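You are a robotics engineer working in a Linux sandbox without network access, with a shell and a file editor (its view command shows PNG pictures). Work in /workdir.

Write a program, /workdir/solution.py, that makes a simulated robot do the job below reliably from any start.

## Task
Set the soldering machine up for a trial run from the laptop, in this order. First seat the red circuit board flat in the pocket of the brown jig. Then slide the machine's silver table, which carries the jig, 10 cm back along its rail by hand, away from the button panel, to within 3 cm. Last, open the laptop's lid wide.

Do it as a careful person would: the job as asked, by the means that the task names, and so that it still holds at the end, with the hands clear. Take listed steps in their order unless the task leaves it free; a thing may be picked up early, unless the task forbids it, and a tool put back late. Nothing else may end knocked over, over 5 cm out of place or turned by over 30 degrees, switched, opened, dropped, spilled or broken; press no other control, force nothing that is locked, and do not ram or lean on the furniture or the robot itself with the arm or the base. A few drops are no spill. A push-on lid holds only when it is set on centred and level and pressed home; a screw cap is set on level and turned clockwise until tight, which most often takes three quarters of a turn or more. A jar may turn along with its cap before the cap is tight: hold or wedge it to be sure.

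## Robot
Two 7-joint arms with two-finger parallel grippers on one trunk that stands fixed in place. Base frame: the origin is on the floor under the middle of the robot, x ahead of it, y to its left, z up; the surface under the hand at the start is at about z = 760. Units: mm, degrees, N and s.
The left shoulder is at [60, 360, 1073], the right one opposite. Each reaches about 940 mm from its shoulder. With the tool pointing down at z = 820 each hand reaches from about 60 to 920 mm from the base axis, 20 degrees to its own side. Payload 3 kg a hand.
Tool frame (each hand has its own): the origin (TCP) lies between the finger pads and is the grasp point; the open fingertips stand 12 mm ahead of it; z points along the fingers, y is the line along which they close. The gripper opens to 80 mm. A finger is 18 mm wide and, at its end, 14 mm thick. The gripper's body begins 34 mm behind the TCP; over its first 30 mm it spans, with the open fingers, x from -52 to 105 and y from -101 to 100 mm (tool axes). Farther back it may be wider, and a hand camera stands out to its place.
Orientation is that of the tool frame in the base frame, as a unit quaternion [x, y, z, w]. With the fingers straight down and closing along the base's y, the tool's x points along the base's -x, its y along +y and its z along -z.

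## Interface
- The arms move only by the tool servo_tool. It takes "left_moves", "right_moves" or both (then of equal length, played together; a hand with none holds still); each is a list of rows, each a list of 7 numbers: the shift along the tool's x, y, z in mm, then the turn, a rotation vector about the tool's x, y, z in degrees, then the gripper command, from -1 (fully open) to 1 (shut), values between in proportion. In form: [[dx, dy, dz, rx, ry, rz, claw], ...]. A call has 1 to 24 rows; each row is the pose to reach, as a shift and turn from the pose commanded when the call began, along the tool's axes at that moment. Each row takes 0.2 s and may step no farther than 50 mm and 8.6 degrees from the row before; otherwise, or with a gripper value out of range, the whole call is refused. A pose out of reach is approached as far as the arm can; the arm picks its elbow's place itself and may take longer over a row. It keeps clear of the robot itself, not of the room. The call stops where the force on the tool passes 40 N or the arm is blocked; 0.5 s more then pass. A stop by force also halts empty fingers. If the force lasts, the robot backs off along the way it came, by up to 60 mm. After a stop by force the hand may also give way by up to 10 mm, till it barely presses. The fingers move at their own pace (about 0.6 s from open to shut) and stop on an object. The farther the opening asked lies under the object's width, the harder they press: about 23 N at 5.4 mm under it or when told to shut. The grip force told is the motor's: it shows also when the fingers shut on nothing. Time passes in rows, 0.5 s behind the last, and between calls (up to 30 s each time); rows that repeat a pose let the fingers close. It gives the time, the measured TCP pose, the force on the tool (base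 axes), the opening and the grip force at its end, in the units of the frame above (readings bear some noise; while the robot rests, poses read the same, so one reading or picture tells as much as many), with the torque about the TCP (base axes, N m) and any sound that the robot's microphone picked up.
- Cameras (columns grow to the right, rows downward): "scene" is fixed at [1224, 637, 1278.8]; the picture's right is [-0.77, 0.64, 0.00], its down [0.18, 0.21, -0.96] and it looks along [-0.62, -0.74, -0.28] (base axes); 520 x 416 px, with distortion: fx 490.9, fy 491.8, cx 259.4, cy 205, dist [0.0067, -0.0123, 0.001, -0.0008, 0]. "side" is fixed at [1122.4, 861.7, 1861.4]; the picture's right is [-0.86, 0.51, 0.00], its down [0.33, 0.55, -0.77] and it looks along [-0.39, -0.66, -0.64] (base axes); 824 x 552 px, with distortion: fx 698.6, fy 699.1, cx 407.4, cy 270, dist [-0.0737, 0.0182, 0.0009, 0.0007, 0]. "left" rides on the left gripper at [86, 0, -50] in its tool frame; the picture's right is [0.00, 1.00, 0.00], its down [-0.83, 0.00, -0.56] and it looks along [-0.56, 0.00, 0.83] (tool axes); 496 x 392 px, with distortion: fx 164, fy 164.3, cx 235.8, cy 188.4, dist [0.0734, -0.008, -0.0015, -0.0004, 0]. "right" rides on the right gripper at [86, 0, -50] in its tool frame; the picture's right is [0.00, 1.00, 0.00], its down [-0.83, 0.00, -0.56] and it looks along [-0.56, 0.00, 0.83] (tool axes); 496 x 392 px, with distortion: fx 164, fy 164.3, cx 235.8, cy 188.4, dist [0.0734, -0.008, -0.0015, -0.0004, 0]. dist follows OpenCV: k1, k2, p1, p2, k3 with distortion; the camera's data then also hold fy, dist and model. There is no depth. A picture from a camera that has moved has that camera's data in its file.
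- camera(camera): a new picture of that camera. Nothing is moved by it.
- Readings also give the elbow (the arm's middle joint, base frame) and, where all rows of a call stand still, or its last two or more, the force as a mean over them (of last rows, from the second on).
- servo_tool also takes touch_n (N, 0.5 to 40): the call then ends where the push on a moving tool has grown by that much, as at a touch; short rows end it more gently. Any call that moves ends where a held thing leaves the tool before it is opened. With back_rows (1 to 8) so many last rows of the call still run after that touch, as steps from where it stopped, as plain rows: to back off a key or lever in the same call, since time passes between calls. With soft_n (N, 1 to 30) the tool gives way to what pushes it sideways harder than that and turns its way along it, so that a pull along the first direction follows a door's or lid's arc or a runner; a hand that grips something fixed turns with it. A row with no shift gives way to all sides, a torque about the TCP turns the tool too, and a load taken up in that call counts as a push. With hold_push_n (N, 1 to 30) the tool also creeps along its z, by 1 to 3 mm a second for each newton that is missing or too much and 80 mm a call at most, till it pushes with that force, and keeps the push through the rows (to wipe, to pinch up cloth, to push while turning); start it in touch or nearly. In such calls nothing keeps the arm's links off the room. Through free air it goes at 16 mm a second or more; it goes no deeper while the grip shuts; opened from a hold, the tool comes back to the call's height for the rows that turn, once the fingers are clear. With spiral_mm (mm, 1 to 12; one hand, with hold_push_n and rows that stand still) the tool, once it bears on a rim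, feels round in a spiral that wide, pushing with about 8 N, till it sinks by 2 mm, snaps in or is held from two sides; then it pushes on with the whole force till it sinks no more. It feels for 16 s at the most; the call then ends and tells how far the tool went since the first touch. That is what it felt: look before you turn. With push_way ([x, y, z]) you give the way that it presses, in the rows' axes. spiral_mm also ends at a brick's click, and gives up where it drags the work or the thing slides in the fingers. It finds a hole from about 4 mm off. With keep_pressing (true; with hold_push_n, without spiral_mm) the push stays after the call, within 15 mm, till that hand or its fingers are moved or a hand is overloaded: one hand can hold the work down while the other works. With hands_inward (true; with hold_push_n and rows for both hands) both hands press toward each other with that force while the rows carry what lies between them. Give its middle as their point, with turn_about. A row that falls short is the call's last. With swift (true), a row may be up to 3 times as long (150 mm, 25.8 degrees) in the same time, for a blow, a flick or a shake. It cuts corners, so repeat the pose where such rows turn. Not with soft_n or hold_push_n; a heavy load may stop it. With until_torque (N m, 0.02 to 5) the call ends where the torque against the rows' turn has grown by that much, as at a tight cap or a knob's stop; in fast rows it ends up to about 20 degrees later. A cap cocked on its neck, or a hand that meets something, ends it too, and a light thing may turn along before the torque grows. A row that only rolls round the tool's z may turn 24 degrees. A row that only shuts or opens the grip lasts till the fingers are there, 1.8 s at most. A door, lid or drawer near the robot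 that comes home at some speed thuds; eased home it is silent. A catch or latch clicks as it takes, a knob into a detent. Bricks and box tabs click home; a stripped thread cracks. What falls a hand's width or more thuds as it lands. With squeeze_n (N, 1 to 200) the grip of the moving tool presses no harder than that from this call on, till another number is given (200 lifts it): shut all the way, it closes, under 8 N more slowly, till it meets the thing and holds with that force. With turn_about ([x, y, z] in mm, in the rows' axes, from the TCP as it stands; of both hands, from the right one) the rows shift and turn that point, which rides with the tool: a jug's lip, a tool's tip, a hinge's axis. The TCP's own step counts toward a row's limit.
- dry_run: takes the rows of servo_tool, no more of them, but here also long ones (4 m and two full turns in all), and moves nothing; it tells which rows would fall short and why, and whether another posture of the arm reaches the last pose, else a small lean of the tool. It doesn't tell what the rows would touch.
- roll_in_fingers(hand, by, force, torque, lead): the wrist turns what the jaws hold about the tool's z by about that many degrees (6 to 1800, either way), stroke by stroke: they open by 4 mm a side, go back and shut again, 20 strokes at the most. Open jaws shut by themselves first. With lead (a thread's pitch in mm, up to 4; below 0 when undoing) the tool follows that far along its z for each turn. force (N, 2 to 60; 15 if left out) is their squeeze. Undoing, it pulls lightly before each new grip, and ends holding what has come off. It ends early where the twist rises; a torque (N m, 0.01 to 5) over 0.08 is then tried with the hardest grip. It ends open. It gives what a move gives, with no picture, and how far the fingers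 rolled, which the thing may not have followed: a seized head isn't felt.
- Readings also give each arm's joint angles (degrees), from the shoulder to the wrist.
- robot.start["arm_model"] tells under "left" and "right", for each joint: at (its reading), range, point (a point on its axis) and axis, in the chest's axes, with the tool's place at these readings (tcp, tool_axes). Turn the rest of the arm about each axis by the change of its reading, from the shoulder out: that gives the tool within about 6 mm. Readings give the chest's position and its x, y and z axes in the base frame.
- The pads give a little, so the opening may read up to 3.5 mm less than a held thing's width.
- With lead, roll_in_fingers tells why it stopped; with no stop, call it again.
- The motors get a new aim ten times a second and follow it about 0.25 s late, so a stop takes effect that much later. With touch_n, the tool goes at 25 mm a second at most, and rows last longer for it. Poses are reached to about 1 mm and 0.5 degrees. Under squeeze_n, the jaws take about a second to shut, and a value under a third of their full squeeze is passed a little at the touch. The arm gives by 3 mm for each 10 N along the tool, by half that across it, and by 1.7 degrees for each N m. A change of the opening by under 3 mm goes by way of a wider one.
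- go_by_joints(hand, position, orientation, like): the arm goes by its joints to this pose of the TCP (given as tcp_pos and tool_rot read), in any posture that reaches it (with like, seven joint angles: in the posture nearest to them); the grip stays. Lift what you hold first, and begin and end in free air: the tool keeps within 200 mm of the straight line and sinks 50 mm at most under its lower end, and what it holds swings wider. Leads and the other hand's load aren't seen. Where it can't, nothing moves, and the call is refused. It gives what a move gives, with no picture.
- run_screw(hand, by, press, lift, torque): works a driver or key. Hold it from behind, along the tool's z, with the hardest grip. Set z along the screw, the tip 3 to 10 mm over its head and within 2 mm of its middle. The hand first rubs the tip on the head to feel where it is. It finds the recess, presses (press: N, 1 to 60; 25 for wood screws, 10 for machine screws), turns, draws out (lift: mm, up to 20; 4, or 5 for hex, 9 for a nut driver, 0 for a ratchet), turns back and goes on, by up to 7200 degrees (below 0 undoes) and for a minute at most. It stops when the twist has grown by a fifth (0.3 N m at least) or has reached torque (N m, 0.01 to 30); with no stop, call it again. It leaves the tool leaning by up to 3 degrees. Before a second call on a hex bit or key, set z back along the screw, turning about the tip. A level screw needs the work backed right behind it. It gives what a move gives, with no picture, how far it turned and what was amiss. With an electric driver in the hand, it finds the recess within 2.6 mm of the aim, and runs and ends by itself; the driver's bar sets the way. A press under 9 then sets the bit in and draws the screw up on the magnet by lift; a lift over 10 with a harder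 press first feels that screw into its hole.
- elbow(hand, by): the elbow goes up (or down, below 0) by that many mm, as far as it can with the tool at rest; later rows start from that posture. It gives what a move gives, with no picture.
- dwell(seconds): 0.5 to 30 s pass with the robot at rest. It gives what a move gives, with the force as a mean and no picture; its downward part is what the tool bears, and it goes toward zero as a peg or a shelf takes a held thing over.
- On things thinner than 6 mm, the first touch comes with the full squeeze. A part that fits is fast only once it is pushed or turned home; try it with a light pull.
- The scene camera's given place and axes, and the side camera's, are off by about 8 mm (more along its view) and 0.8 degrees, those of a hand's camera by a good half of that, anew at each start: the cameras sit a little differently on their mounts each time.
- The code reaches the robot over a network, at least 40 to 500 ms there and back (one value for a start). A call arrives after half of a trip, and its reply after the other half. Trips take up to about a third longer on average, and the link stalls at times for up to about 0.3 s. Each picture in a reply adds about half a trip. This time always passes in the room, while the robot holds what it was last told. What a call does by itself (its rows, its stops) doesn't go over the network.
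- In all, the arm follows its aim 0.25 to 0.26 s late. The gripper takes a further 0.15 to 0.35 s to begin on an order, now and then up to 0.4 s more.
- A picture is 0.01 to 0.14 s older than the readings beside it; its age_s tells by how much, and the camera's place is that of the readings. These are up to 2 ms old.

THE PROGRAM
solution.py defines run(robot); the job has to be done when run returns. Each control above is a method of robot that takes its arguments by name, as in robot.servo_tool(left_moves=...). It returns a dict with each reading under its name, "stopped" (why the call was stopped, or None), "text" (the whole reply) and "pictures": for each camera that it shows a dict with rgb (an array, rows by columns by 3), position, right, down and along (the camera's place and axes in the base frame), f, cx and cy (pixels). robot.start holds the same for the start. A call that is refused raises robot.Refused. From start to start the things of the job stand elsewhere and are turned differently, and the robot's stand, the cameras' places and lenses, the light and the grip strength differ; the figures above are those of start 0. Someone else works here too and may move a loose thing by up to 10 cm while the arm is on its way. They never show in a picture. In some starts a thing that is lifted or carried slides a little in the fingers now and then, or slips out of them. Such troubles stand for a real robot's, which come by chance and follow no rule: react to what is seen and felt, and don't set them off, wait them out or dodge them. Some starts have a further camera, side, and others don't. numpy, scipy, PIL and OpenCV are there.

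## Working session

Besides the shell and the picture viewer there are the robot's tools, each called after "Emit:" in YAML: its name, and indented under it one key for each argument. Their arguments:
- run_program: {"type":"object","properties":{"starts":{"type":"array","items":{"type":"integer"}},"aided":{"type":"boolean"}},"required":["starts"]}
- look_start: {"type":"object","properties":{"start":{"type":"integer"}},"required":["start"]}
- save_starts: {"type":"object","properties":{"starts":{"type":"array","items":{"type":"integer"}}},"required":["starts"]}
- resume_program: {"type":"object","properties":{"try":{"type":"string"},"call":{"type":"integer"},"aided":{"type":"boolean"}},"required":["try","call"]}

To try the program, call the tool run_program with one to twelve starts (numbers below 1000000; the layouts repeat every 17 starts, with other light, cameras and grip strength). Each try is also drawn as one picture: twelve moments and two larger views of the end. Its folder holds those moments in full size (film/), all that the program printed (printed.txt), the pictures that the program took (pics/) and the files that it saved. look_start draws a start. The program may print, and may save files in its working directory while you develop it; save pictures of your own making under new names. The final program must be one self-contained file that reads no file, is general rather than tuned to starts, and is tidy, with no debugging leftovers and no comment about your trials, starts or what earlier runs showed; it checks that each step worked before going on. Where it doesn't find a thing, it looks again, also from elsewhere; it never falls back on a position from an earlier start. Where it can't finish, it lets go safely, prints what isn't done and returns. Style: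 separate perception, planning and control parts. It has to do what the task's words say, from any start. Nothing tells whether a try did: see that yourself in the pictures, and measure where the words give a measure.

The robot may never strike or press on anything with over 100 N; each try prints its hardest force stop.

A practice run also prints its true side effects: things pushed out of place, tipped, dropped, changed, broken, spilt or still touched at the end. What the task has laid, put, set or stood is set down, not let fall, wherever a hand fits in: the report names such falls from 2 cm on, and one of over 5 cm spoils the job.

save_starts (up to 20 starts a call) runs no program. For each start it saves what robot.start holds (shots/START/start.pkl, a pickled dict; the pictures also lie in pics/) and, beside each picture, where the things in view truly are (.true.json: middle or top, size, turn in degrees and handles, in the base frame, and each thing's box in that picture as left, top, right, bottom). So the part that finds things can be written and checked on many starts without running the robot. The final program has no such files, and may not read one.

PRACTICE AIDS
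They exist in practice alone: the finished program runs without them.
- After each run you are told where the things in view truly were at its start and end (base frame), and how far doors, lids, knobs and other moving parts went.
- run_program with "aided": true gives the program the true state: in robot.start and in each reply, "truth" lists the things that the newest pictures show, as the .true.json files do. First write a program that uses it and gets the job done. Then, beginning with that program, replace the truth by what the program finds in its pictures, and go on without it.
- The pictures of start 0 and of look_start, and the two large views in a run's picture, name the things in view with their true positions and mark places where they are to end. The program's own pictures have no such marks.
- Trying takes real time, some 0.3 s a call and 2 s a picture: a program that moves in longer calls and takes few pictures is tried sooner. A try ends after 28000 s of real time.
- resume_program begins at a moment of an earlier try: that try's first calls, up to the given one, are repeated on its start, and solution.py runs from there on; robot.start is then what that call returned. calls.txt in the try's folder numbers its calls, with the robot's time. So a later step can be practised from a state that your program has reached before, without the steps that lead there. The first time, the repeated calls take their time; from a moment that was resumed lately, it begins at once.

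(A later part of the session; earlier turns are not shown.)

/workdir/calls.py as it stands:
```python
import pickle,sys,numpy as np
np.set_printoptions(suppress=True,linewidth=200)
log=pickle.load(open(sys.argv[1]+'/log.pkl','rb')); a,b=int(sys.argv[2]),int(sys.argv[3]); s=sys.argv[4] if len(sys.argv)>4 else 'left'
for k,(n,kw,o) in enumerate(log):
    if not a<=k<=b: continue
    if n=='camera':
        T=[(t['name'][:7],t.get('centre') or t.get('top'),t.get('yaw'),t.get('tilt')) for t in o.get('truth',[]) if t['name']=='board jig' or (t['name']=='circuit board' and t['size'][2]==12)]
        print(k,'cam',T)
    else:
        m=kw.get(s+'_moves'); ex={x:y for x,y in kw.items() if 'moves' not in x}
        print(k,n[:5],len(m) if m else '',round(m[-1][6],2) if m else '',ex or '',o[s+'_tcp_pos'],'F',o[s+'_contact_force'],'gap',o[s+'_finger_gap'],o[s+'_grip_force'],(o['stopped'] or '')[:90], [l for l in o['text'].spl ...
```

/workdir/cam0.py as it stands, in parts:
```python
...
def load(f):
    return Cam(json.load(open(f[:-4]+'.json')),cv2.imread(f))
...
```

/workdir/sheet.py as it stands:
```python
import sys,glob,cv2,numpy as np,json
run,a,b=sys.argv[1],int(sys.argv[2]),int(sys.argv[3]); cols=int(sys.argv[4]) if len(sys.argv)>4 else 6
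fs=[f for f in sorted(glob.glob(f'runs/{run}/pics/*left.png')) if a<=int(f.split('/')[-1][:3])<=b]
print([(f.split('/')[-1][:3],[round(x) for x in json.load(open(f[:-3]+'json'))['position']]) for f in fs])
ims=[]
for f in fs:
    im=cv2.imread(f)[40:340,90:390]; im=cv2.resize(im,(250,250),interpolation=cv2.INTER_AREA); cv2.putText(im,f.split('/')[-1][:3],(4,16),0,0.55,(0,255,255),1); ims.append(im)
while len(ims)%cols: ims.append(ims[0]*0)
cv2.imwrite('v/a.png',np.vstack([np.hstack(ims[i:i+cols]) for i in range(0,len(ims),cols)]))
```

Emit:
run_program:
  starts: [141,142,143,144,145,146,147,148,149,150]
  aided: true

```text
start 141: the program ran to its end; ended at 98 s after 66 calls; force stops 0; side effects: none; picture: runs/023_start141/film.png
truly, at the start (base frame, mm): circuit board middle [291.0, -223.0, 766.0], turned -162.0 degrees; jig pocket top [780.0, 170.0, 960.0], turned -90.0 degrees; sliding table middle [853.0, 150.0, 929.0], slid to -0.0 (shut 0.0, open 380.0); laptop lid middle [802.0, -365.0, 791.0], turned to -0.0 degrees (shut 0.0, open 135.0); rubber stamp middle [515.0, -400.0, 794.0], turned -85.0 degrees; job card middle [530.0, -260.0, 761.0], turned -93.0 degrees; board jig middle [780.0, 170.0, 956.0], turned -90.0 degrees
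truly, at the end (base frame, mm): circuit board middle [881.0, 170.0, 966.0], turned -90.0 degrees; jig pocket top [881.0, 170.0, 960.0], turned -90.0 degrees; sliding table middle [954.0, 150.0, 929.0], slid to 100.8 (shut 0.0, open 380.0); laptop lid middle [802.0, -365.0, 791.0], turned to -0.0 degrees (shut 0.0, open 135.0); circuit board middle [540.0, 353.0, 769.0], turned -90.0 degrees; tester lid middle [361.0, -560.0, 843.0], turned to -0.0 degrees (shut 0.0, open 105.0); pen middle [550.0, 270.0, 765.0], turned -8.0 degrees; circuit board middle [540.0, 445.0, 769.0], turned -92.0 degrees
truly, parts that move: sliding table slides from 0 (shut) to 380 (open) mm: -0 at the start, -0 to 100.8 on the way, 100.8 at the end; laptop lid turns from 0 (shut) to 135 (open) degrees: -0 at the start, -0 to -0 on the way, -0 at the end; tester lid turns from 0 (shut) to 105 (open) degrees: -0 at the start, -0 to -0 on the way, -0 at the end; soldering station switch turns from -12 (shut) to 12 (open) degrees: -12 at the start, -12 to -12 on the way, -12 at the end; blue in button slides from 0 (shut) to 3 (open) mm: -0 at the start, -0 to -0 on the way, -0 at the end; green cycle button slides from 0 (shut) to 3 (open) mm: -0 at the start, -0 to -0 on the way, -0 at the end; white out button slides from 0 (shut) to 3 (open) mm: -0 at the start, -0 to -0 on the way, -0 at the end; table power switch turns from -12 (shut) to 12 (open) degrees: 12 at the start, 12 to 12 on the way, 12 at the end

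start 142: the program ran to its end; ended at 148 s after 95 calls; force stops 0; side effects: none; picture: runs/023_start142/film.png
truly, at the start (base frame, mm): circuit board middle [446.0, -65.0, 766.0], turned -102.0 degrees; jig pocket top [780.0, 220.0, 960.0], turned -90.0 degrees; sliding table middle [853.0, 200.0, 929.0], slid to -0.0 (shut 0.0, open 380.0); laptop lid middle [802.0, -315.0, 791.0], turned to -0.0 degrees (shut 0.0, open 135.0); board jig middle [780.0, 220.0, 956.0], turned -90.0 degrees; green cycle button middle [694.0, 162.0, 844.0], slid to -0.0 (shut 0.0, open 3.0)
truly, at the end (base frame, mm): circuit board middle [881.0, 219.0, 966.0], turned -90.0 degrees; jig pocket top [881.0, 220.0, 960.0], turned -90.0 degrees; sliding table middle [954.0, 200.0, 929.0], slid to 100.9 (shut 0.0, open 380.0); laptop lid middle [802.0, -315.0, 791.0], turned to -0.0 degrees (shut 0.0, open 135.0); tester lid middle [361.0, -510.0, 843.0], turned to -0.0 degrees (shut 0.0, open 105.0); blue in button middle [694.0, 187.0, 844.0], slid to -0.0 (shut 0.0, open 3.0); pen middle [550.0, 320.0, 765.0], turned -8.0 degrees; circuit board middle [535.0, 243.0, 769.0], turned -91.0 degrees; green cycle button middle [694.0, 162.0, 844.0], slid to -0.0 (shut 0.0, open 3.0)
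truly, parts that move: sliding table slides from 0 (shut) to 380 (open) mm: -0 at the start, -0 to 100.9 on the way, 100.9 at the end; laptop lid turns from 0 (shut) to 135 (open) degrees: -0 at the start, -0 to -0 on the way, -0 at the end; green cycle button slides from 0 (shut) to 3 (open) mm: -0 at the start, -0 to -0 on the way, -0 at the end; tester lid turns from 0 (shut) to 105 (open) degrees: -0 at the start, -0 to -0 on the way, -0 at the end; test button slides from 0 (shut) to 3 (open) mm: -0 at the start, -0 to -0 on the way, -0 at the end; soldering station switch turns from -12 (shut) to 12 (open) degrees: -12 at the start, -12 to -12 on the way, -12 at the end; blue in button slides from 0 (shut) to 3 (open) mm: -0 at the start, -0 to -0 on the way, -0 at the end; white out button slides from 0 (shut) to 3 (open) mm: -0 at the start, -0 to -0 on the way, -0 at the end

start 143: the program ran to its end; ended at 133 s after 78 calls; force stops 0; side effects: none; picture: runs/023_start143/film.png
truly, at the start (base frame, mm): circuit board middle [273.0, 86.0, 766.0], turned -102.0 degrees; jig pocket top [780.0, 170.0, 960.0], turned -90.0 degrees; sliding table middle [853.0, 150.0, 929.0], slid to -0.0 (shut 0.0, open 380.0); laptop lid middle [802.0, -365.0, 791.0], turned to -0.0 degrees (shut 0.0, open 135.0); board jig middle [780.0, 170.0, 956.0], turned -90.0 degrees; blue in button middle [695.0, 137.0, 844.0], slid to -0.0 (shut 0.0, open 3.0); green cycle button middle [695.0, 112.0, 844.0], slid to -0.0 (shut 0.0, open 3.0); white out button middle [695.0, 137.0, 812.0], slid to -0.0 (shut 0.0, open 3.0); yellow reset button middle [695.0, 111.0, 812.0], slid to -0.0 (shut 0.0, open 3.0); red emergency stop middle [681.0,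 -102.0, 822.0], slid to 0.0 (shut 0.0, open 6.0); soldering station switch middle [689.0, 513.0, 964.0], turned to -12.0 degrees (shut -12.0, open 12.0); table power switch middle [695.0, -73.0, 816.0], turned to 12.0 degrees (shut -12.0, open 12.0)
truly, at the end (base frame, mm): circuit board middle [880.0, 167.0, 966.0], turned -90.0 degrees; jig pocket top [879.0, 168.0, 960.0], turned -90.0 degrees; sliding table middle [953.0, 150.0, 929.0], slid to 99.3 (shut 0.0, open 380.0); laptop lid middle [802.0, -365.0, 791.0], turned to -0.0 degrees (shut 0.0, open 135.0); tester lid middle [360.0, -560.0, 843.0], turned to -0.0 degrees (shut 0.0, open 105.0); circuit board middle [429.0, 418.0, 769.0], turned -90.0 degrees; pen middle [550.0, 270.0, 765.0], turned -8.0 degrees
truly, parts that move: sliding table slides from 0 (shut) to 380 (open) mm: -0 at the start, -0 to 99.3 on the way, 99.3 at the end; laptop lid turns from 0 (shut) to 135 (open) degrees: -0 at the start, -0 to -0 on the way, -0 at the end; blue in button slides from 0 (shut) to 3 (open) mm: -0 at the start, -0 to -0 on the way, -0 at the end; green cycle button slides from 0 (shut) to 3 (open) mm: -0 at the start, -0 to -0 on the way, -0 at the end; white out button slides from 0 (shut) to 3 (open) mm: -0 at the start, -0 to -0 on the way, -0 at the end; yellow reset button slides from 0 (shut) to 3 (open) mm: -0 at the start, -0 to -0 on the way, -0 at the end; red emergency stop slides from 0 (shut) to 6 (open) mm: 0 at the start, 0 to 0 on the way, 0 at the end; soldering station switch turns from -12 (shut) to 12 (open) degrees: -12 at the start, -12 to -12 on the way, -12 at the end

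start 144: the program ran to its end; ended at 66 s after 35 calls; force stops 2, the hardest at 42 N; side effects: none; picture: runs/023_start144/film.png
truly, at the start (base frame, mm): circuit board middle [263.0, 71.0, 766.0], turned 147.0 degrees; jig pocket top [780.0, 220.0, 960.0], turned -90.0 degrees; sliding table middle [854.0, 200.0, 929.0], slid to -0.0 (shut 0.0, open 380.0); laptop lid middle [802.0, -315.0, 791.0], turned to -0.0 degrees (shut 0.0, open 135.0); board jig middle [780.0, 220.0, 956.0], turned -90.0 degrees
truly, at the end (base frame, mm): circuit board middle [590.0, 246.0, 766.0], turned 81.0 degrees; jig pocket top [781.0, 220.0, 960.0], turned -90.0 degrees; sliding table middle [854.0, 200.0, 929.0], slid to 0.9 (shut 0.0, open 380.0); laptop lid middle [802.0, -315.0, 791.0], turned to -0.0 degrees (shut 0.0, open 135.0); blue in button middle [695.0, 187.0, 844.0], slid to -0.0 (shut 0.0, open 3.0); green cycle button middle [695.0, 162.0, 844.0], slid to -0.0 (shut 0.0, open 3.0); white out button middle [695.0, 187.0, 812.0], slid to -0.0 (shut 0.0, open 3.0); pen middle [550.0, 320.0, 765.0], turned -8.0 degrees; yellow reset button middle [695.0, 161.0, 812.0], slid to -0.0 (shut 0.0, open 3.0); circuit board middle [479.0, 192.0, 769.0], turned -91.0 degrees; board jig middle [781.0, 220.0, 956.0], turned -90.0 degrees; blue board tray middle [479.0, 100.0, 766.0], turned -90.0 degrees; circuit board middle [484.0, 468.0, 769.0], turned -90.0 degrees; red emergency stop middle [681.0, -52.0, 822.0], slid to 0.0 (shut 0.0, open 6.0); circuit board middle [484.0, 560.0, 769.0], turned -92.0 degrees; black board tray middle [484.0, 560.0, 766.0], turned -90.0 degrees
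truly, parts that move: sliding table slides from 0 (shut) to 380 (open) mm: -0 at the start, -0 to 0.9 on the way, 0.9 at the end; laptop lid turns from 0 (shut) to 135 (open) degrees: -0 at the start, -0 to -0 on the way, -0 at the end; tester lid turns from 0 (shut) to 105 (open) degrees: -0 at the start, -0 to -0 on the way, -0 at the end; test button slides from 0 (shut) to 3 (open) mm: -0 at the start, -0 to -0 on the way, -0 at the end; soldering station switch turns from -12 (shut) to 12 (open) degrees: -12 at the start, -12 to -12 on the way, -12 at the end; blue in button slides from 0 (shut) to 3 (open) mm: -0 at the start, -0 to -0 on the way, -0 at the end; green cycle button slides from 0 (shut) to 3 (open) mm: -0 at the start, -0 to -0 on the way, -0 at the end; white out button slides from 0 (shut) to 3 (open) mm: -0 at the start, -0 to -0 on the way, -0 at the end

start 145: the program ran to its end; ended at 132 s after 88 calls; force stops 0; side effects: none; picture: runs/023_start145/film.png
truly, at the start (base frame, mm): circuit board middle [299.0, 75.0, 766.0], turned -73.0 degrees; jig pocket top [780.0, 320.0, 960.0], turned -90.0 degrees; sliding table middle [854.0, 300.0, 929.0], slid to -0.0 (shut 0.0, open 380.0); laptop lid middle [802.0, -215.0, 791.0], turned to -0.0 degrees (shut 0.0, open 135.0); board jig middle [780.0, 320.0, 956.0], turned -90.0 degrees; green cycle button middle [695.0, 262.0, 844.0], slid to -0.0 (shut 0.0, open 3.0); blue in button middle [695.0, 287.0, 844.0], slid to -0.0 (shut 0.0, open 3.0); yellow reset button middle [695.0, 261.0, 812.0], slid to -0.0 (shut 0.0, open 3.0); white out button middle [695.0, 287.0, 812.0], slid to -0.0 (shut 0.0, open 3.0); circuit board middle [429.0, 292.0, 769.0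], turned -91.0 degrees
truly, at the end (base frame, mm): circuit board middle [882.0, 319.0, 966.0], turned -90.0 degrees; jig pocket top [881.0, 320.0, 960.0], turned -90.0 degrees; sliding table middle [954.0, 300.0, 929.0], slid to 100.6 (shut 0.0, open 380.0); laptop lid middle [802.0, -215.0, 791.0], turned to -0.0 degrees (shut 0.0, open 135.0); green cycle button middle [695.0, 262.0, 844.0], slid to -0.0 (shut 0.0, open 3.0); tester lid middle [360.0, -410.0, 843.0], turned to -0.0 degrees (shut 0.0, open 105.0); circuit board middle [429.0, 292.0, 769.0], turned -91.0 degrees; white out button middle [695.0, 287.0, 812.0], slid to -0.0 (shut 0.0, open 3.0); yellow reset button middle [695.0, 261.0, 812.0], slid to -0.0 (shut 0.0, open 3.0); pen middle [550.0, 420.0, 765.0], turned -8.0 degrees
truly, parts that move: sliding table slides from 0 (shut) to 380 (open) mm: -0 at the start, -0 to 100.6 on the way, 100.6 at the end; laptop lid turns from 0 (shut) to 135 (open) degrees: -0 at the start, -0 to -0 on the way, -0 at the end; green cycle button slides from 0 (shut) to 3 (open) mm: -0 at the start, -0 to -0 on the way, -0 at the end; blue in button slides from 0 (shut) to 3 (open) mm: -0 at the start, -0 to -0 on the way, -0 at the end; yellow reset button slides from 0 (shut) to 3 (open) mm: -0 at the start, -0 to -0 on the way, -0 at the end; white out button slides from 0 (shut) to 3 (open) mm: -0 at the start, -0 to -0 on the way, -0 at the end; tester lid turns from 0 (shut) to 105 (open) degrees: -0 at the start, -0 to -0 on the way, -0 at the end; test button slides from 0 (shut) to 3 (open) mm: -0 at the start, -0 to -0 on the way, -0 at the end

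start 146: the program ran to its end; ended at 136 s after 75 calls; force stops 0; side effects: none; picture: runs/023_start146/film.png
truly, at the start (base frame, mm): circuit board middle [388.0, 97.0, 766.0], turned -169.0 degrees; jig pocket top [780.0, 220.0, 960.0], turned -90.0 degrees; sliding table middle [854.0, 200.0, 929.0], slid to -0.0 (shut 0.0, open 380.0); laptop lid middle [802.0, -315.0, 791.0], turned to -0.0 degrees (shut 0.0, open 135.0); board jig middle [780.0, 220.0, 956.0], turned -90.0 degrees
truly, at the end (base frame, mm): circuit board middle [881.0, 221.0, 966.0], turned 90.0 degrees; jig pocket top [880.0, 220.0, 960.0], turned -90.0 degrees; sliding table middle [954.0, 200.0, 929.0], slid to 100.3 (shut 0.0, open 380.0); laptop lid middle [802.0, -315.0, 791.0], turned to -0.0 degrees (shut 0.0, open 135.0); tester lid middle [360.0, -510.0, 843.0], turned to -0.0 degrees (shut 0.0, open 105.0); blue in button middle [695.0, 187.0, 844.0], slid to -0.0 (shut 0.0, open 3.0); pen middle [550.0, 320.0, 765.0], turned -8.0 degrees; circuit board middle [540.0, 403.0, 769.0], turned -90.0 degrees; green cycle button middle [695.0, 162.0, 844.0], slid to -0.0 (shut 0.0, open 3.0)
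truly, parts that move: sliding table slides from 0 (shut) to 380 (open) mm: -0 at the start, -0 to 100.3 on the way, 100.3 at the end; laptop lid turns from 0 (shut) to 135 (open) degrees: -0 at the start, -0 to -0 on the way, -0 at the end; tester lid turns from 0 (shut) to 105 (open) degrees: -0 at the start, -0 to -0 on the way, -0 at the end; test button slides from 0 (shut) to 3 (open) mm: -0 at the start, -0 to -0 on the way, -0 at the end; soldering station switch turns from -12 (shut) to 12 (open) degrees: -12 at the start, -12 to -12 on the way, -12 at the end; blue in button slides from 0 (shut) to 3 (open) mm: -0 at the start, -0 to -0 on the way, -0 at the end; green cycle button slides from 0 (shut) to 3 (open) mm: -0 at the start, -0 to -0 on the way, -0 at the end; white out button slides from 0 (shut) to 3 (open) mm: -0 at the start, -0 to -0 on the way, -0 at the end

start 147: the program ran to its end; ended at 159 s after 93 calls; force stops 0; side effects: none; picture: runs/023_start147/film.png
truly, at the start (base frame, mm): circuit board middle [302.0, 134.0, 766.0], turned 130.0 degrees; jig pocket top [780.0, 220.0, 960.0], turned -90.0 degrees; sliding table middle [854.0, 200.0, 929.0], slid to -0.0 (shut 0.0, open 380.0); laptop lid middle [802.0, -315.0, 791.0], turned to -0.0 degrees (shut 0.0, open 135.0); board jig middle [780.0, 220.0, 956.0], turned -90.0 degrees; blue in button middle [695.0, 187.0, 844.0], slid to -0.0 (shut 0.0, open 3.0); green cycle button middle [695.0, 162.0, 844.0], slid to -0.0 (shut 0.0, open 3.0); white out button middle [695.0, 187.0, 812.0], slid to -0.0 (shut 0.0, open 3.0); job card middle [530.0, -210.0, 761.0], turned -93.0 degrees; red emergency stop middle [681.0, -52.0, 822.0], slid to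 0.0 (shut 0.0, open 6.0); rubber stamp middle [515.0, -350.0, 794.0], turned -85.0 degrees; circuit board middle [471.0, 192.0, 769.0], turned -91.0 degrees
truly, at the end (base frame, mm): circuit board middle [881.0, 220.0, 966.0], turned 90.0 degrees; jig pocket top [881.0, 220.0, 960.0], turned -90.0 degrees; sliding table middle [954.0, 200.0, 929.0], slid to 100.0 (shut 0.0, open 380.0); laptop lid middle [802.0, -315.0, 791.0], turned to -0.0 degrees (shut 0.0, open 135.0); tester lid middle [360.0, -510.0, 843.0], turned to -0.0 degrees (shut 0.0, open 105.0); blue in button middle [695.0, 187.0, 844.0], slid to -0.0 (shut 0.0, open 3.0); pen middle [550.0, 320.0, 765.0], turned -8.0 degrees; green cycle button middle [695.0, 162.0, 844.0], slid to -0.0 (shut 0.0, open 3.0)
truly, parts that move: sliding table slides from 0 (shut) to 380 (open) mm: -0 at the start, -0 to 100 on the way, 100 at the end; laptop lid turns from 0 (shut) to 135 (open) degrees: -0 at the start, -0 to -0 on the way, -0 at the end; blue in button slides from 0 (shut) to 3 (open) mm: -0 at the start, -0 to -0 on the way, -0 at the end; green cycle button slides from 0 (shut) to 3 (open) mm: -0 at the start, -0 to -0 on the way, -0 at the end; white out button slides from 0 (shut) to 3 (open) mm: -0 at the start, -0 to -0 on the way, -0 at the end; red emergency stop slides from 0 (shut) to 6 (open) mm: 0 at the start, 0 to 0 on the way, 0 at the end; tester lid turns from 0 (shut) to 105 (open) degrees: -0 at the start, -0 to -0 on the way, -0 at the end; test button slides from 0 (shut) to 3 (open) mm: -0 at the start, -0 to -0 on the way, -0 at the end

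start 148: the program ran to its end; ended at 117 s after 74 calls; force stops 0; side effects: none; picture: runs/023_start148/film.png
truly, at the start (base frame, mm): circuit board middle [240.0, 169.0, 766.0], turned -94.0 degrees; jig pocket top [780.0, 320.0, 960.0], turned -90.0 degrees; sliding table middle [854.0, 300.0, 929.0], slid to -0.0 (shut 0.0, open 380.0); laptop lid middle [802.0, -215.0, 791.0], turned to -0.0 degrees (shut 0.0, open 135.0); board jig middle [780.0, 320.0, 956.0], turned -90.0 degrees; blue in button middle [695.0, 287.0, 844.0], slid to -0.0 (shut 0.0, open 3.0); green cycle button middle [695.0, 262.0, 844.0], slid to -0.0 (shut 0.0, open 3.0); soldering station switch middle [689.0, 663.0, 964.0], turned to -12.0 degrees (shut -12.0, open 12.0); white out button middle [695.0, 287.0, 812.0], slid to -0.0 (shut 0.0, open 3.0); pen middle [550.0, 420.0, 765.0], turned -8.0 degrees
truly, at the end (base frame, mm): circuit board middle [880.0, 319.0, 966.0], turned -90.0 degrees; jig pocket top [880.0, 319.0, 960.0], turned -90.0 degrees; sliding table middle [954.0, 300.0, 929.0], slid to 100.1 (shut 0.0, open 380.0); laptop lid middle [802.0, -215.0, 791.0], turned to -0.0 degrees (shut 0.0, open 135.0); tester lid middle [360.0, -410.0, 843.0], turned to -0.0 degrees (shut 0.0, open 105.0); circuit board middle [386.0, 292.0, 769.0], turned -91.0 degrees; white out button middle [695.0, 287.0, 812.0], slid to -0.0 (shut 0.0, open 3.0); yellow reset button middle [695.0, 261.0, 812.0], slid to -0.0 (shut 0.0, open 3.0); pen middle [550.0, 420.0, 765.0], turned -8.0 degrees
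truly, parts that move: sliding table slides from 0 (shut) to 380 (open) mm: -0 at the start, -0 to 100.1 on the way, 100.1 at the end; laptop lid turns from 0 (shut) to 135 (open) degrees: -0 at the start, -0 to -0 on the way, -0 at the end; blue in button slides from 0 (shut) to 3 (open) mm: -0 at the start, -0 to -0 on the way, -0 at the end; green cycle button slides from 0 (shut) to 3 (open) mm: -0 at the start, -0 to -0 on the way, -0 at the end; soldering station switch turns from -12 (shut) to 12 (open) degrees: -12 at the start, -12 to -12 on the way, -12 at the end; white out button slides from 0 (shut) to 3 (open) mm: -0 at the start, -0 to -0 on the way, -0 at the end; tester lid turns from 0 (shut) to 105 (open) degrees: -0 at the start, -0 to -0 on the way, -0 at the end; test button slides from 0 (shut) to 3 (open) mm: -0 at the start, -0 to -0 on the way, -0 at the end

start 149: the program ran to its end; ended at 66 s after 43 calls; force stops 1, the hardest at 44 N; side effects: table is still touched; picture: runs/023_start149/film.png
truly, at the start (base frame, mm): circuit board middle [445.0, -62.0, 766.0], turned 10.0 degrees; jig pocket top [780.0, 320.0, 960.0], turned -90.0 degrees; sliding table middle [854.0, 300.0, 929.0], slid to -0.0 (shut 0.0, open 380.0); laptop lid middle [802.0, -215.0, 791.0], turned to -0.0 degrees (shut 0.0, open 135.0); board jig middle [780.0, 320.0, 956.0], turned -90.0 degrees; green cycle button middle [695.0, 262.0, 844.0], slid to -0.0 (shut 0.0, open 3.0); blue in button middle [695.0, 287.0, 844.0], slid to -0.0 (shut 0.0, open 3.0); circuit board middle [535.0, 236.0, 769.0], turned -91.0 degrees; yellow reset button middle [695.0, 261.0, 812.0], slid to -0.0 (shut 0.0, open 3.0); white out button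 middle [695.0, 287.0, 812.0], slid to -0.0 (shut 0.0, open 3.0); rubber stamp middle [515.0, -250.0, 794.0], turned -85.0 degrees; blue board tray middle [535.0, 144.0, 766.0], turned -90.0 degrees; job card middle [530.0, -110.0, 761.0], turned -93.0 degrees; table power switch middle [695.0, 77.0, 816.0], turned to 12.0 degrees (shut -12.0, open 12.0); red emergency stop middle [681.0, 48.0, 822.0], slid to 0.0 (shut 0.0, open 6.0)
truly, at the end (base frame, mm): circuit board middle [607.0, 209.0, 774.0], turned -94.0 degrees; jig pocket top [781.0, 320.0, 960.0], turned -90.0 degrees; sliding table middle [855.0, 300.0, 929.0], slid to 1.3 (shut 0.0, open 380.0); laptop lid middle [802.0, -215.0, 791.0], turned to -0.0 degrees (shut 0.0, open 135.0); circuit board middle [535.0, 236.0, 769.0], turned -91.0 degrees; yellow reset button middle [695.0, 261.0, 812.0], slid to -0.0 (shut 0.0, open 3.0); white out button middle [695.0, 287.0, 812.0], slid to -0.0 (shut 0.0, open 3.0); blue board tray middle [535.0, 144.0, 766.0], turned -90.0 degrees; red emergency stop middle [681.0, 48.0, 822.0], slid to 0.0 (shut 0.0, open 6.0); board jig middle [781.0, 320.0, 956.0], turned -90.0 degrees; pen middle [550.0, 420.0, 765.0], turned -8.0 degrees; circuit board middle [540.0, 512.0, 769.0], turned -90.0 degrees; usb lead middle [730.0, -26.0, 768.0]; job card middle [530.0, -110.0, 761.0], turned -93.0 degrees; circuit board middle [540.0, 604.0, 769.0], turned -92.0 degrees; black board tray middle [540.0, 604.0, 766.0], turned -90.0 degrees
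truly, parts that move: sliding table slides from 0 (shut) to 380 (open) mm: -0 at the start, -0 to 1.3 on the way, 1.3 at the end; laptop lid turns from 0 (shut) to 135 (open) degrees: -0 at the start, -0 to -0 on the way, -0 at the end; green cycle button slides from 0 (shut) to 3 (open) mm: -0 at the start, -0 to -0 on the way, -0 at the end; blue in button slides from 0 (shut) to 3 (open) mm: -0 at the start, -0 to -0 on the way, -0 at the end; yellow reset button slides from 0 (shut) to 3 (open) mm: -0 at the start, -0 to -0 on the way, -0 at the end; white out button slides from 0 (shut) to 3 (open) mm: -0 at the start, -0 to -0 on the way, -0 at the end; table power switch turns from -12 (shut) to 12 (open) degrees: 12 at the start, 12 to 12 on the way, 12 at the end; red emergency stop slides from 0 (shut) to 6 (open) mm: 0 at the start, 0 to 0 on the way, 0 at the end

start 150: the program ran to its end; ended at 127 s after 79 calls; force stops 0; side effects: none; picture: runs/023_start150/film.png
truly, at the start (base frame, mm): circuit board middle [333.0, -163.0, 766.0], turned -78.0 degrees; jig pocket top [780.0, 170.0, 960.0], turned -90.0 degrees; sliding table middle [853.0, 150.0, 929.0], slid to -0.0 (shut 0.0, open 380.0); laptop lid middle [802.0, -365.0, 791.0], turned to -0.0 degrees (shut 0.0, open 135.0); board jig middle [780.0, 170.0, 956.0], turned -90.0 degrees; blue in button middle [695.0, 137.0, 844.0], slid to -0.0 (shut 0.0, open 3.0); green cycle button middle [695.0, 112.0, 844.0], slid to -0.0 (shut 0.0, open 3.0); white out button middle [695.0, 137.0, 812.0], slid to -0.0 (shut 0.0, open 3.0); yellow reset button middle [695.0, 111.0, 812.0], slid to -0.0 (shut 0.0, open 3.0); circuit board middle [535.0, 99.0, 769.0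], turned -91.0 degrees; rubber stamp middle [515.0, -400.0, 794.0], turned -85.0 degrees; red emergency stop middle [681.0, -102.0, 822.0], slid to 0.0 (shut 0.0, open 6.0); blue board tray middle [535.0, 7.0, 766.0], turned -90.0 degrees; table power switch middle [695.0, -73.0, 816.0], turned to 12.0 degrees (shut -12.0, open 12.0); pen middle [550.0, 270.0, 765.0], turned -8.0 degrees
truly, at the end (base frame, mm): circuit board middle [880.0, 168.0, 966.0], turned -90.0 degrees; jig pocket top [881.0, 169.0, 960.0], turned -90.0 degrees; sliding table middle [954.0, 150.0, 929.0], slid to 100.6 (shut 0.0, open 380.0); laptop lid middle [802.0, -365.0, 791.0], turned to -0.0 degrees (shut 0.0, open 135.0); tester lid middle [360.0, -560.0, 843.0], turned to -0.0 degrees (shut 0.0, open 105.0); circuit board middle [540.0, 375.0, 769.0], turned -90.0 degrees; pen middle [550.0, 270.0, 765.0], turned -8.0 degrees
truly, parts that move: sliding table slides from 0 (shut) to 380 (open) mm: -0 at the start, -0 to 100.6 on the way, 100.6 at the end; laptop lid turns from 0 (shut) to 135 (open) degrees: -0 at the start, -0 to -0 on the way, -0 at the end; blue in button slides from 0 (shut) to 3 (open) mm: -0 at the start, -0 to -0 on the way, -0 at the end; green cycle button slides from 0 (shut) to 3 (open) mm: -0 at the start, -0 to -0 on the way, -0 at the end; white out button slides from 0 (shut) to 3 (open) mm: -0 at the start, -0 to -0 on the way, -0 at the end; yellow reset button slides from 0 (shut) to 3 (open) mm: -0 at the start, -0 to -0 on the way, -0 at the end; red emergency stop slides from 0 (shut) to 6 (open) mm: 0 at the start, 0 to 0 on the way, 0 at the end; table power switch turns from -12 (shut) to 12 (open) degrees: 12 at the start, 12 to 12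 on the way, 12 at the end
```

```bash
cd /workdir && for s in 141 142 143 144 145 146 147 148 149 150; do echo "== $s"; grep -E "LIE|follow|JIG|DROP|seat|lost|Not done|way" runs/023_start$s/log.txt | cut -c5-175; done; python3 calls.py runs/023_start144 22 40 | cut -c1-220;  python3 calls.py runs/023_start149 32 46 | cut -c1-220
```

```text
== 141
LIE [-77.93  11.28   0.  ] yaw -18.13 tilt 0.00
follow [780.58 170.37 969.68] yaw 0.08 tilt 0.00
JIG [780.19 170.03 970.79] yaw -0.11 tilt 0.00
DROP [-0.8 -4.3  0.4] [('circuit', [780.0, 170.0, 966.0], -90.0, 0), ('board j', [780.0, 170.0, 956.0], -90.0, 0), ('circuit', [535.0, 77.0, 769.0], -91.0, 0)]
seat [-0.56 -0.5   0.01] yaw 0.09 tilt 0.28
way 100.69995894317421
seat [-1.59 -0.52  0.42] yaw 0.17 tilt 0.43
done: open the laptop, draw the hands clear (stress end).
== 142
LIE [-33.57 -13.63   0.  ] yaw 4.19 tilt 0.00
lost 0.0 [539.8 192.4 950.9]
follow [780.56 220.82 970.57] yaw -0.40 tilt 0.00
JIG [780.6  219.84 971.29] yaw -0.52 tilt 0.00
DROP [-0.3 -6.5 -0.4] [('circuit', [781.0, 215.0, 972.0], -94.0, 11), ('board j', [780.0, 220.0, 956.0], -90.0, 0), ('circuit', [535.0, 243.0, 769.0], -91.0, 0)]
seat [-0.34 -4.75  6.  ] yaw -2.67 tilt 10.30
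seat [-0.47 -0.81  0.03] yaw 0.19 tilt 0.48
way 100.9008112037796
seat [-1.13 -0.98  0.61] yaw 0.23 tilt 0.65
done: open the laptop, draw the hands clear (stress end).
== 143
LIE [ 25.   -28.47   0.  ] yaw -15.64 tilt 0.00
follow [780.34 169.96 971.21] yaw -0.04 tilt 0.00
JIG [780.43 169.7  971.29] yaw -0.08 tilt 0.00
DROP [-0.5 -6.8  2. ] [('circuit', [779.0, 165.0, 972.0], -87.0, 11), ('board j', [780.0, 170.0, 956.0], -90.0, 0)]
seat [-1.4  -4.47  5.97] yaw 2.30 tilt 10.72
seat [ 0.27 -0.54 -0.29] yaw -0.15 tilt 0.76
way 99.59897836065224
seat [-0.85 -0.86  0.41] yaw 0.08 tilt 0.63
done: open the laptop, draw the hands clear (stress end).
== 144
LIE [25.   -0.38  0.  ] yaw -6.98 tilt 0.00
done: seat the board, slide the table back, open the laptop, draw the hands clear (the board could not be carried: stopped in row 15 (left hand): the force on the tool pas
== 145
lost 0.0 [298.   72.8 806.6]
LIE [ 25.   -23.91   0.  ] yaw -24.66 tilt 0.00
follow [780.19 320.37 970.54] yaw 0.08 tilt 0.00
lost 2.7 [ 779.2  318.6 1011.6]
seat [-3.76  1.66  2.97] yaw 0.90 tilt 0.20
seat [-0.23 -0.87  0.1 ] yaw -0.32 tilt 0.35
way 100.79841040960397
seat [-0.4  -1.06  0.59] yaw -0.40 tilt 0.55
done: open the laptop, draw the hands clear (stress end).
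== 146
LIE [-75.63  -0.09   0.  ] yaw 17.79 tilt 0.00
follow [781.01 219.78 971.12] yaw -0.09 tilt 0.00
JIG [779.97 219.6  971.66] yaw -0.16 tilt 0.00
DROP [6.3 0.4 1.1] [('circuit', [787.0, 219.0, 969.0], 91.0, 0), ('board j', [780.0, 220.0, 956.0], -90.0, 0), ('circuit', [535.0, 127.0, 769.0], -91.0, 0), ('circuit', [5
seat [ 5.94 -1.29  3.28] yaw 1.22 tilt 0.47
seat [-0.5   0.6   0.04] yaw -0.12 tilt 0.40
way 100.20083755771519
seat [-1.3   0.48  0.63] yaw -0.10 tilt 0.63
done: open the laptop, draw the hands clear (stress end).
== 147
LIE [ 1.82 12.69  0.  ] yaw 18.91 tilt 0.00
lost 0.0 [577.7 165.1 852.3]
follow [779.53 219.8  969.67] yaw 0.04 tilt 0.00
JIG [780.18 219.94 970.72] yaw 0.06 tilt 0.00
DROP [-1.2 -5.7 -0.2] [('circuit', [779.0, 217.0, 970.0], 90.0, 10), ('board j', [780.0, 220.0, 956.0], -90.0, 0)]
seat [-1.28 -2.8   3.86] yaw -0.03 tilt 9.37
seat [ 0.26 -1.01  0.17] yaw -0.13 tilt 0.36
way 100.10015559050677
seat [-0.69 -1.08  0.82] yaw 0.01 tilt 0.58
done: open the laptop, draw the hands clear (stress end).
== 148
LIE [-78.34  49.29   0.  ] yaw 13.67 tilt 0.00
follow [780.78 318.94 970.89] yaw -0.08 tilt 0.00
JIG [780.47 319.76 971.82] yaw 0.12 tilt 0.00
DROP [ 1.6 -3.6 -1.8] [('circuit', [781.0, 317.0, 972.0], -91.0, 8), ('board j', [780.0, 320.0, 956.0], -90.0, 0)]
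seat [ 0.24 -2.54  6.56] yaw -1.16 tilt 7.58
seat [-0.6  -0.64  0.22] yaw -0.15 tilt 0.26
way 100.0997396088965
seat [-0.93 -0.7   0.76] yaw -0.21 tilt 0.84
done: open the laptop, draw the hands clear (stress end).
== 149
LIE [ 15.86 -34.35   0.  ] yaw 14.42 tilt 0.00
done: seat the board, slide the table back, open the laptop, draw the hands clear (the board could not be carried: stopped in row 16 (left hand): the force on the tool pas
== 150
LIE [-33.07  10.6    0.  ] yaw -12.94 tilt 0.00
follow [780.21 169.83 970.42] yaw 0.08 tilt 0.00
JIG [780.73 169.84 970.86] yaw 0.03 tilt 0.00
DROP [-1.3 -5.8  1.8] [('circuit', [780.0, 166.0, 970.0], -91.0, 10), ('board j', [780.0, 170.0, 956.0], -90.0, 0), ('circuit', [535.0, 99.0, 769.0], -91.0, 0)]
seat [-0.8  -3.33  3.68] yaw -0.51 tilt 9.47
seat [-1.1  -0.59 -0.07] yaw 0.08 tilt 0.38
way 100.49925143054875
seat [-1.7  -0.79  0.37] yaw 0.16 tilt 0.55
done: open the laptop, draw the hands clear (stress end).
22 cam [('circuit', [263.0, 71.0, 766.0], 147.0, 0), ('circuit', [479.0, 192.0, 769.0], -91.0, 0)]
23 servo 5 -1.0 {'touch_n': 2.5} [262.8, 70.4, 789.0] F [0.3, -1.2, -0.7] gap 79.7 0.1  
24 servo 2 -1.0 {'touch_n': 2.5} [263.3, 71.2, 788.1] F [-0.6, -0.3, 0.3] gap 79.7 0.0  
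25 servo 5 -1.0 {'touch_n': 2.5} [263.4, 71.4, 777.1] F [0.2, 0.1, 1.3] gap 79.7 0.0  
26 cam [('circuit', [263.0, 71.0, 766.0], 147.0, 0), ('circuit', [479.0, 192.0, 769.0], -91.0, 0)]
27 servo 1 1.0  [263.5, 71.3, 776.4] F [-0.3, 0.0, 0.1] gap 71.4 28.4  
28 servo 4 1.0  [263.6, 71.7, 806.5] F [0.0, 0.2, -0.9] gap 71.4 29.3  
29 cam [('circuit', [263.0, 71.0, 797.0], 147.0, 0), ('circuit', [479.0, 192.0, 769.0], -91.0, 0)]
30 servo 24 1.0  [591.0, 244.9, 867.9] F [0.4, 0.0, -0.4] gap 71.4 29.6 stopped in row 15 (left hand): the force on the tool passed its limit at 40 N (the reading 
31 servo 24 1.0 {'touch_n': 2.5} [591.2, 243.5, 858.6] F [0.6, -0.4, -1.0] gap 71.4 28.7 stopped in row 6 (left hand): the force on the tool changed by as much as was asked; the c 
32 servo 1 -1.0  [591.7, 244.7, 858.4] F [-0.2, -0.4, 0.7] gap 80.0 0.1  
33 servo 4 -1.0  [583.6, 244.9, 884.0] F [0.0, 0.0, 0.6] gap 80.0 0.1 stopped in row 4 (left hand): the force on the tool passed its limit at 42 N (the readings 
34 servo    [583.1, 244.3, 883.0] F [0.1, -0.3, 1.1] gap 80.0 0.0  
35 servo    [583.1, 244.3, 882.9] F [0.0, 1.0, 0.0] gap 80.0 0.1  
32 servo 2 -1.0 {'touch_n': 2.5} [375.6, 1.0, 787.6] F [-0.3, 0.8, -0.4] gap 80.2 0.0  
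33 servo 6 -1.0 {'touch_n': 2.5} [375.3, 2.5, 775.7] F [0.1, 0.5, 0.5] gap 80.2 0.0  
34 cam [('circuit', [375.0, 1.0, 766.0], 5.0, 0), ('circuit', [535.0, 236.0, 769.0], -91.0, 0)]
35 servo 1 1.0  [375.2, 2.0, 775.8] F [0.1, 0.6, -0.1] gap 71.1 36.8  
36 servo 4 1.0  [374.8, 2.5, 805.6] F [-0.3, -0.3, -0.2] gap 71.0 36.8  
37 cam [('circuit', [375.0, 1.0, 796.0], 5.0, 0), ('circuit', [535.0, 236.0, 769.0], -91.0, 0)]
38 servo 24 1.0  [585.9, 233.4, 877.2] F [-0.3, -0.4, 0.0] gap 71.0 37.1 stopped in row 16 (left hand): the force on the tool passed its limit at 44 N (the reading 
39 servo 24 1.0 {'touch_n': 2.5} [585.8, 232.3, 858.6] F [-2.4, -0.2, 1.3] gap 71.0 36.9 stopped in row 9 (left hand): the force on the tool changed by as much as was asked; the c 
40 servo 1 -1.0  [585.8, 232.4, 858.6] F [-0.4, 0.3, -0.5] gap 80.2 0.0  
41 servo 4 -1.0  [581.1, 232.6, 890.8] F [-18.6, -1.1, -30.1] gap 80.2 0.2  
42 servo    [581.1, 232.5, 890.8] F [-18.1, -2.3, -30.8] gap 80.2 0.0  
43 servo    [581.2, 232.5, 890.8] F [-18.0, -1.5, -30.2] gap 80.2 0.0  
```

```bash
cd /workdir && python3 - <<'E'
import pickle,glob,numpy as np,os
seen=set(); n=0
for run in sorted(glob.glob('runs/0*_start*')):
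    s=run.split('start')[1]
    if not os.path.exists(run+'/log.pkl') or s in seen: continue
    try: log=pickle.load(open(run+'/log.pkl','rb'))
    except Exception: continue
    if 'truth' not in log[0][2]: continue
    seen.add(s); n+=1
    last={}; tcp=None; gripped=False; clock=0
    for k,(nm,kw,o) in enumerate(log):
        if 'left_tcp_pos' in o: tcp=o['left_tcp_pos']; clock=o.get('clock',clock); gripped|=o['left_finger_gap']<76
        for t in o.get('truth',[]) or []:
            c=t.get('centre')
            if c is None: continue
            name=t['name']
            if name=='circuit board':
                if t['size'][2]!=12 or gripped: continue
                if len([u for u in o['truth'] if u['name']==name and u['size'][2]==12])>1: continue
            elif name not in('board jig','laptop'): continue
            if name in last and np.linalg.norm(np.array(c)-last[name][0])>8 and not(name=='board jig' and c[0]>830):
                if np.linalg.norm(np.array(c)-last[name][0])<120: print(run[5:],name,'k',last[name][1],'->',k,'clock',round(last[name][3]),round(clock),last[name][0],c,'yaw',last[name][4],t['yaw'],'tcp',np.round(last[name][2]),np.round(tcp))
            last[name]=(np.array(c),k,tcp,clock,t['yaw'])
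print(n)
E
```

```text
006_start0 board jig k 72 -> 73 clock 122 124 [780. 271. 956.] [799.0, 271.0, 956.0] yaw -90.0 -90.0 tcp [686. 250. 942.] [705. 249. 942.]
006_start0 board jig k 74 -> 75 clock 124 127 [799. 271. 956.] [823.0, 271.0, 956.0] yaw -90.0 -90.0 tcp [705. 249. 942.] [729. 249. 942.]
59
```

```bash
cd /workdir && python3 - <<'E'
import pickle,glob,numpy as np,os
seen=set(); n=0
for run in sorted(glob.glob('runs/0*_start*')):
    s=run.split('start')[1]
    if not os.path.exists(run+'/log.pkl') or s in seen: continue
    try: log=pickle.load(open(run+'/log.pkl','rb'))
    except Exception: continue
    if 'truth' not in log[0][2]: continue
    seen.add(s); n+=1
    last=None; tcp=None; clock=0
    for k,(nm,kw,o) in enumerate(log):
        if 'left_tcp_pos' in o:
            tcp=o['left_tcp_pos']; clock=o.get('clock',clock)
            if o['left_finger_gap']<76: break
        for t in o.get('truth',[]) or []:
            c=t.get('centre')
            if t['name']!='circuit board' or c[2]!=766: continue
            if last and np.linalg.norm(np.array(c)-last[0])>8:
                print(run[5:],'k',last[1],'->',k,'clock',round(last[3]),round(clock),'d',round(np.linalg.norm(np.array(c)-last[0])),'dyaw',t['yaw']-last[4],'dist',round(np.linalg.norm(last[2]-last[0])),round(np.linalg.norm(tcp-last[0])))
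            last=(np.array(c),k,np.array(tcp),clock,t['yaw'])
print(n)
E
cat runs/022_start212/calls.txt | sed -n 1,60p | cut -c1-60 | tr '\n' ';' | cut -c1-1800
```

```text
010_start14 k 18 -> 19 clock 23 25 d 67 dyaw 3.0 dist 128 37
010_start14 k 20 -> 21 clock 25 27 d 19 dyaw 0.0 dist 80 113
010_start23 k 18 -> 19 clock 26 28 d 66 dyaw -6.0 dist 128 41
010_start23 k 19 -> 20 clock 28 28 d 21 dyaw 0.0 dist 76 76
014_start110 k 19 -> 20 clock 33 35 d 54 dyaw 10.0 dist 132 40
019_start126 k 19 -> 20 clock 36 38 d 30 dyaw 1.0 dist 131 38
019_start126 k 20 -> 21 clock 38 38 d 31 dyaw 2.0 dist 48 48
021_start133 k 19 -> 20 clock 36 38 d 64 dyaw 2.0 dist 135 40
023_start143 k 19 -> 20 clock 34 36 d 87 dyaw 4.0 dist 132 40
023_start143 k 20 -> 21 clock 36 36 d 11 dyaw 0.0 dist 95 95
023_start149 k 19 -> 20 clock 34 35 d 62 dyaw -5.0 dist 135 41
023_start149 k 21 -> 22 clock 35 38 d 30 dyaw 0.0 dist 77 95
023_start150 k 19 -> 20 clock 36 38 d 64 dyaw 4.0 dist 130 38
59
1 2.0 s servo_tool;2 3.3 s servo_tool;3 3.4 s camera;4 5.5 s servo_tool;5 5.5 s camera;6 8.8 s servo_tool;7 8.9 s camera;8 11.2 s servo_tool;9 11.3 s camera;10 13.6 s servo_tool;11 13.7 s camera;12 15.7 s servo_tool;13 15.8 s camera;14 25.9 s servo_tool;15 29.4 s servo_tool;16 29.5 s camera;17 35.0 s servo_tool;18 36.8 s servo_tool;19 36.9 s camera;20 38.5 s servo_tool;21 38.6 s camera;22 40.3 s servo_tool;23 41.3 s servo_tool;24 42.9 s servo_tool;25 43.0 s camera;26 45.0 s servo_tool;27 46.4 s servo_tool;28 46.5 s camera;29 51.7 s servo_tool;30 53.5 s servo_tool;31 54.9 s servo_tool;32 58.6 s servo_tool;33 60.1 s servo_tool;34 66.4 s go_by_joints;35 66.5 s camera;36 69.5 s servo_tool;37 70.7 s servo_tool;38 70.8 s camera;39 73.4 s servo_tool;40 75.0 s servo_tool;41 75.2 s camera;42 76.5 s servo_tool;43 76.6 s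 camera;44 82.5 s servo_tool;45 84.3 s servo_tool;46 85.3 s servo_tool;47 87.1 s servo_tool;48 87.2 s camera;49 90.1 s servo_tool;50 91.5 s servo_tool;51 91.7 s camera;52 96.0 s servo_tool;53 96.2 s camera;54 100.0 s servo_tool;55 100.1 s camera;56 103.0 s servo_tool;57 103.1 s camera;58 106.0 s servo_tool;59 106.1 s camera;60 109.9 s servo_tool;
```

```bash
cd /workdir && ls runs/022_start212 runs/022_start212/film; cat runs/022_start212/printed.txt | head; python3 sheet.py 022_start212 0 70 7
```

```text
runs/022_start212:
calls.txt
film
film.png
pics
printed.txt
solution.py

runs/022_start212/film:
00_0s.png
01_11s.png
02_35s.png
03_46s.png
04_59s.png
05_73s.png
06_83s.png
07_96s.png
08_110s.png
09_124s.png
10_141s.png
11_155s.png
Not done: slide the table back, open the laptop, draw the hands clear (the jig was not found again after the push).
[('000', [558, 225, 1253]), ('003', [474, 240, 1228]), ('006', [664, 211, 1124]), ('008', [734, 165, 1064]), ('011', [686, 215, 1057]), ('013', [732, 265, 1062]), ('015', [707, 215, 1057]), ('019', [214, 1, 1143]), ('023', [310, 143, 947]), ('025', [312, 145, 858]), ('030', [312, 144, 828]), ('034', [311, 144, 857]), ('044', [705, 221, 1072]), ('047', [670, 220, 1110]), ('051', [528, 307, 949]), ('053', [525, 307, 862]), ('059', [514, 375, 834]), ('063', [513, 375, 864]), ('066', [654, 236, 1046]), ('068', [652, 235, 1028])]
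```

View /workdir/v/a.png

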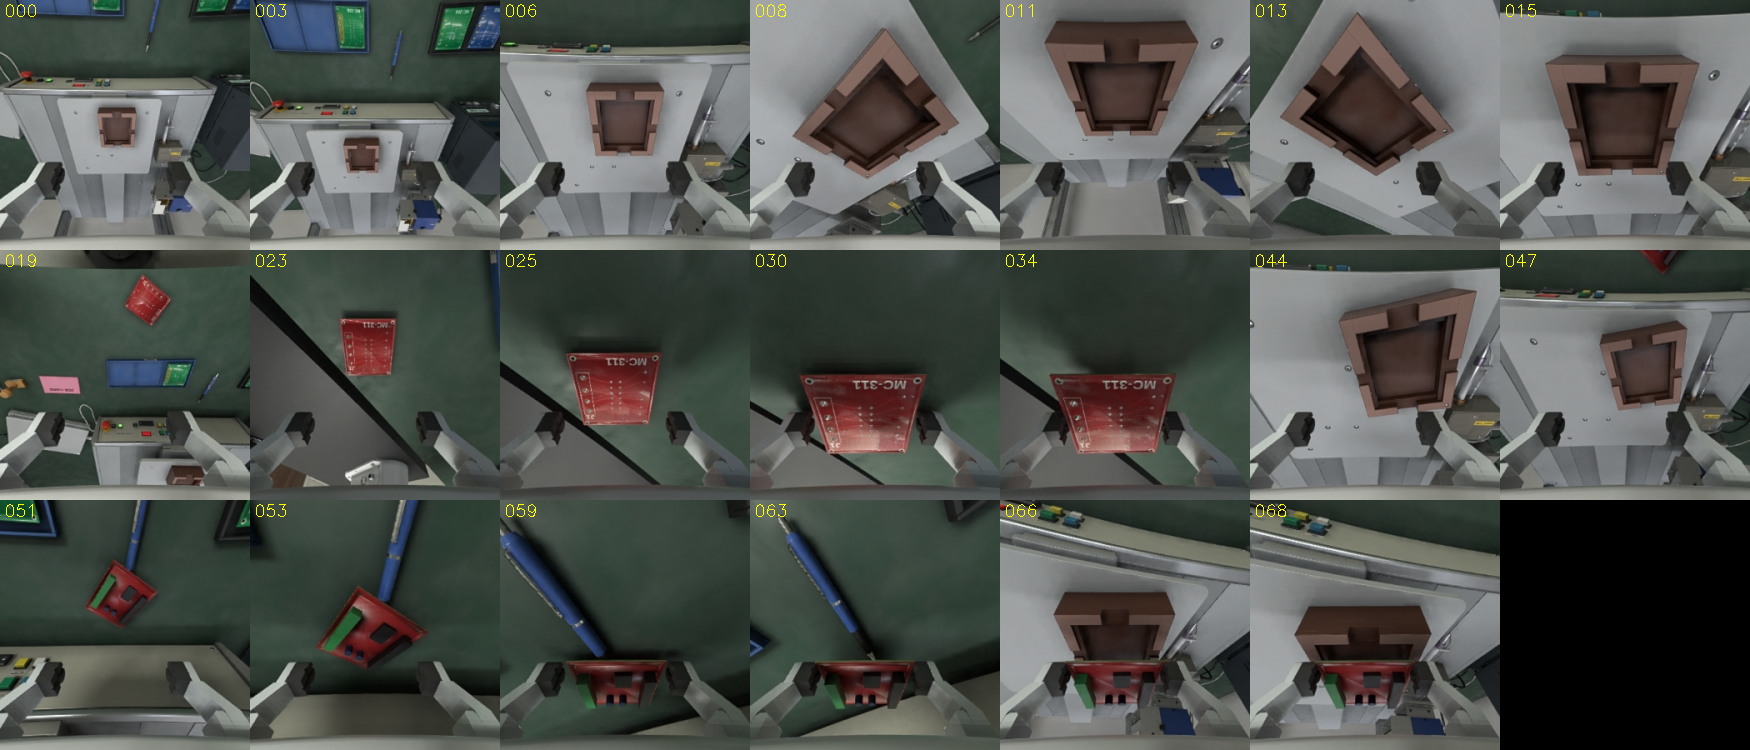

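```bash
cd /workdir && ls runs/022_start212/pics | grep png | sed -n 20,50p | tr '\n' ' '; python3 - <<'E'
import cv2,numpy as np
ims=[cv2.imread(f'/workdir/runs/022_start212/film/{n}.png') for n in('03_46s','04_59s','05_73s')]
print(ims[0].shape)
cv2.imwrite('/workdir/v/a.png',np.hstack([cv2.resize(i,None,fx=640/i.shape[1],fy=640/i.shape[1]) for i in ims]))
E
```

```text
059_left.png 063_left.png 066_left.png 068_left.png 071_left.png 073_left.png 080_left.png 090_left.png 103_left.png 108_left.png (400, 640, 3)
```

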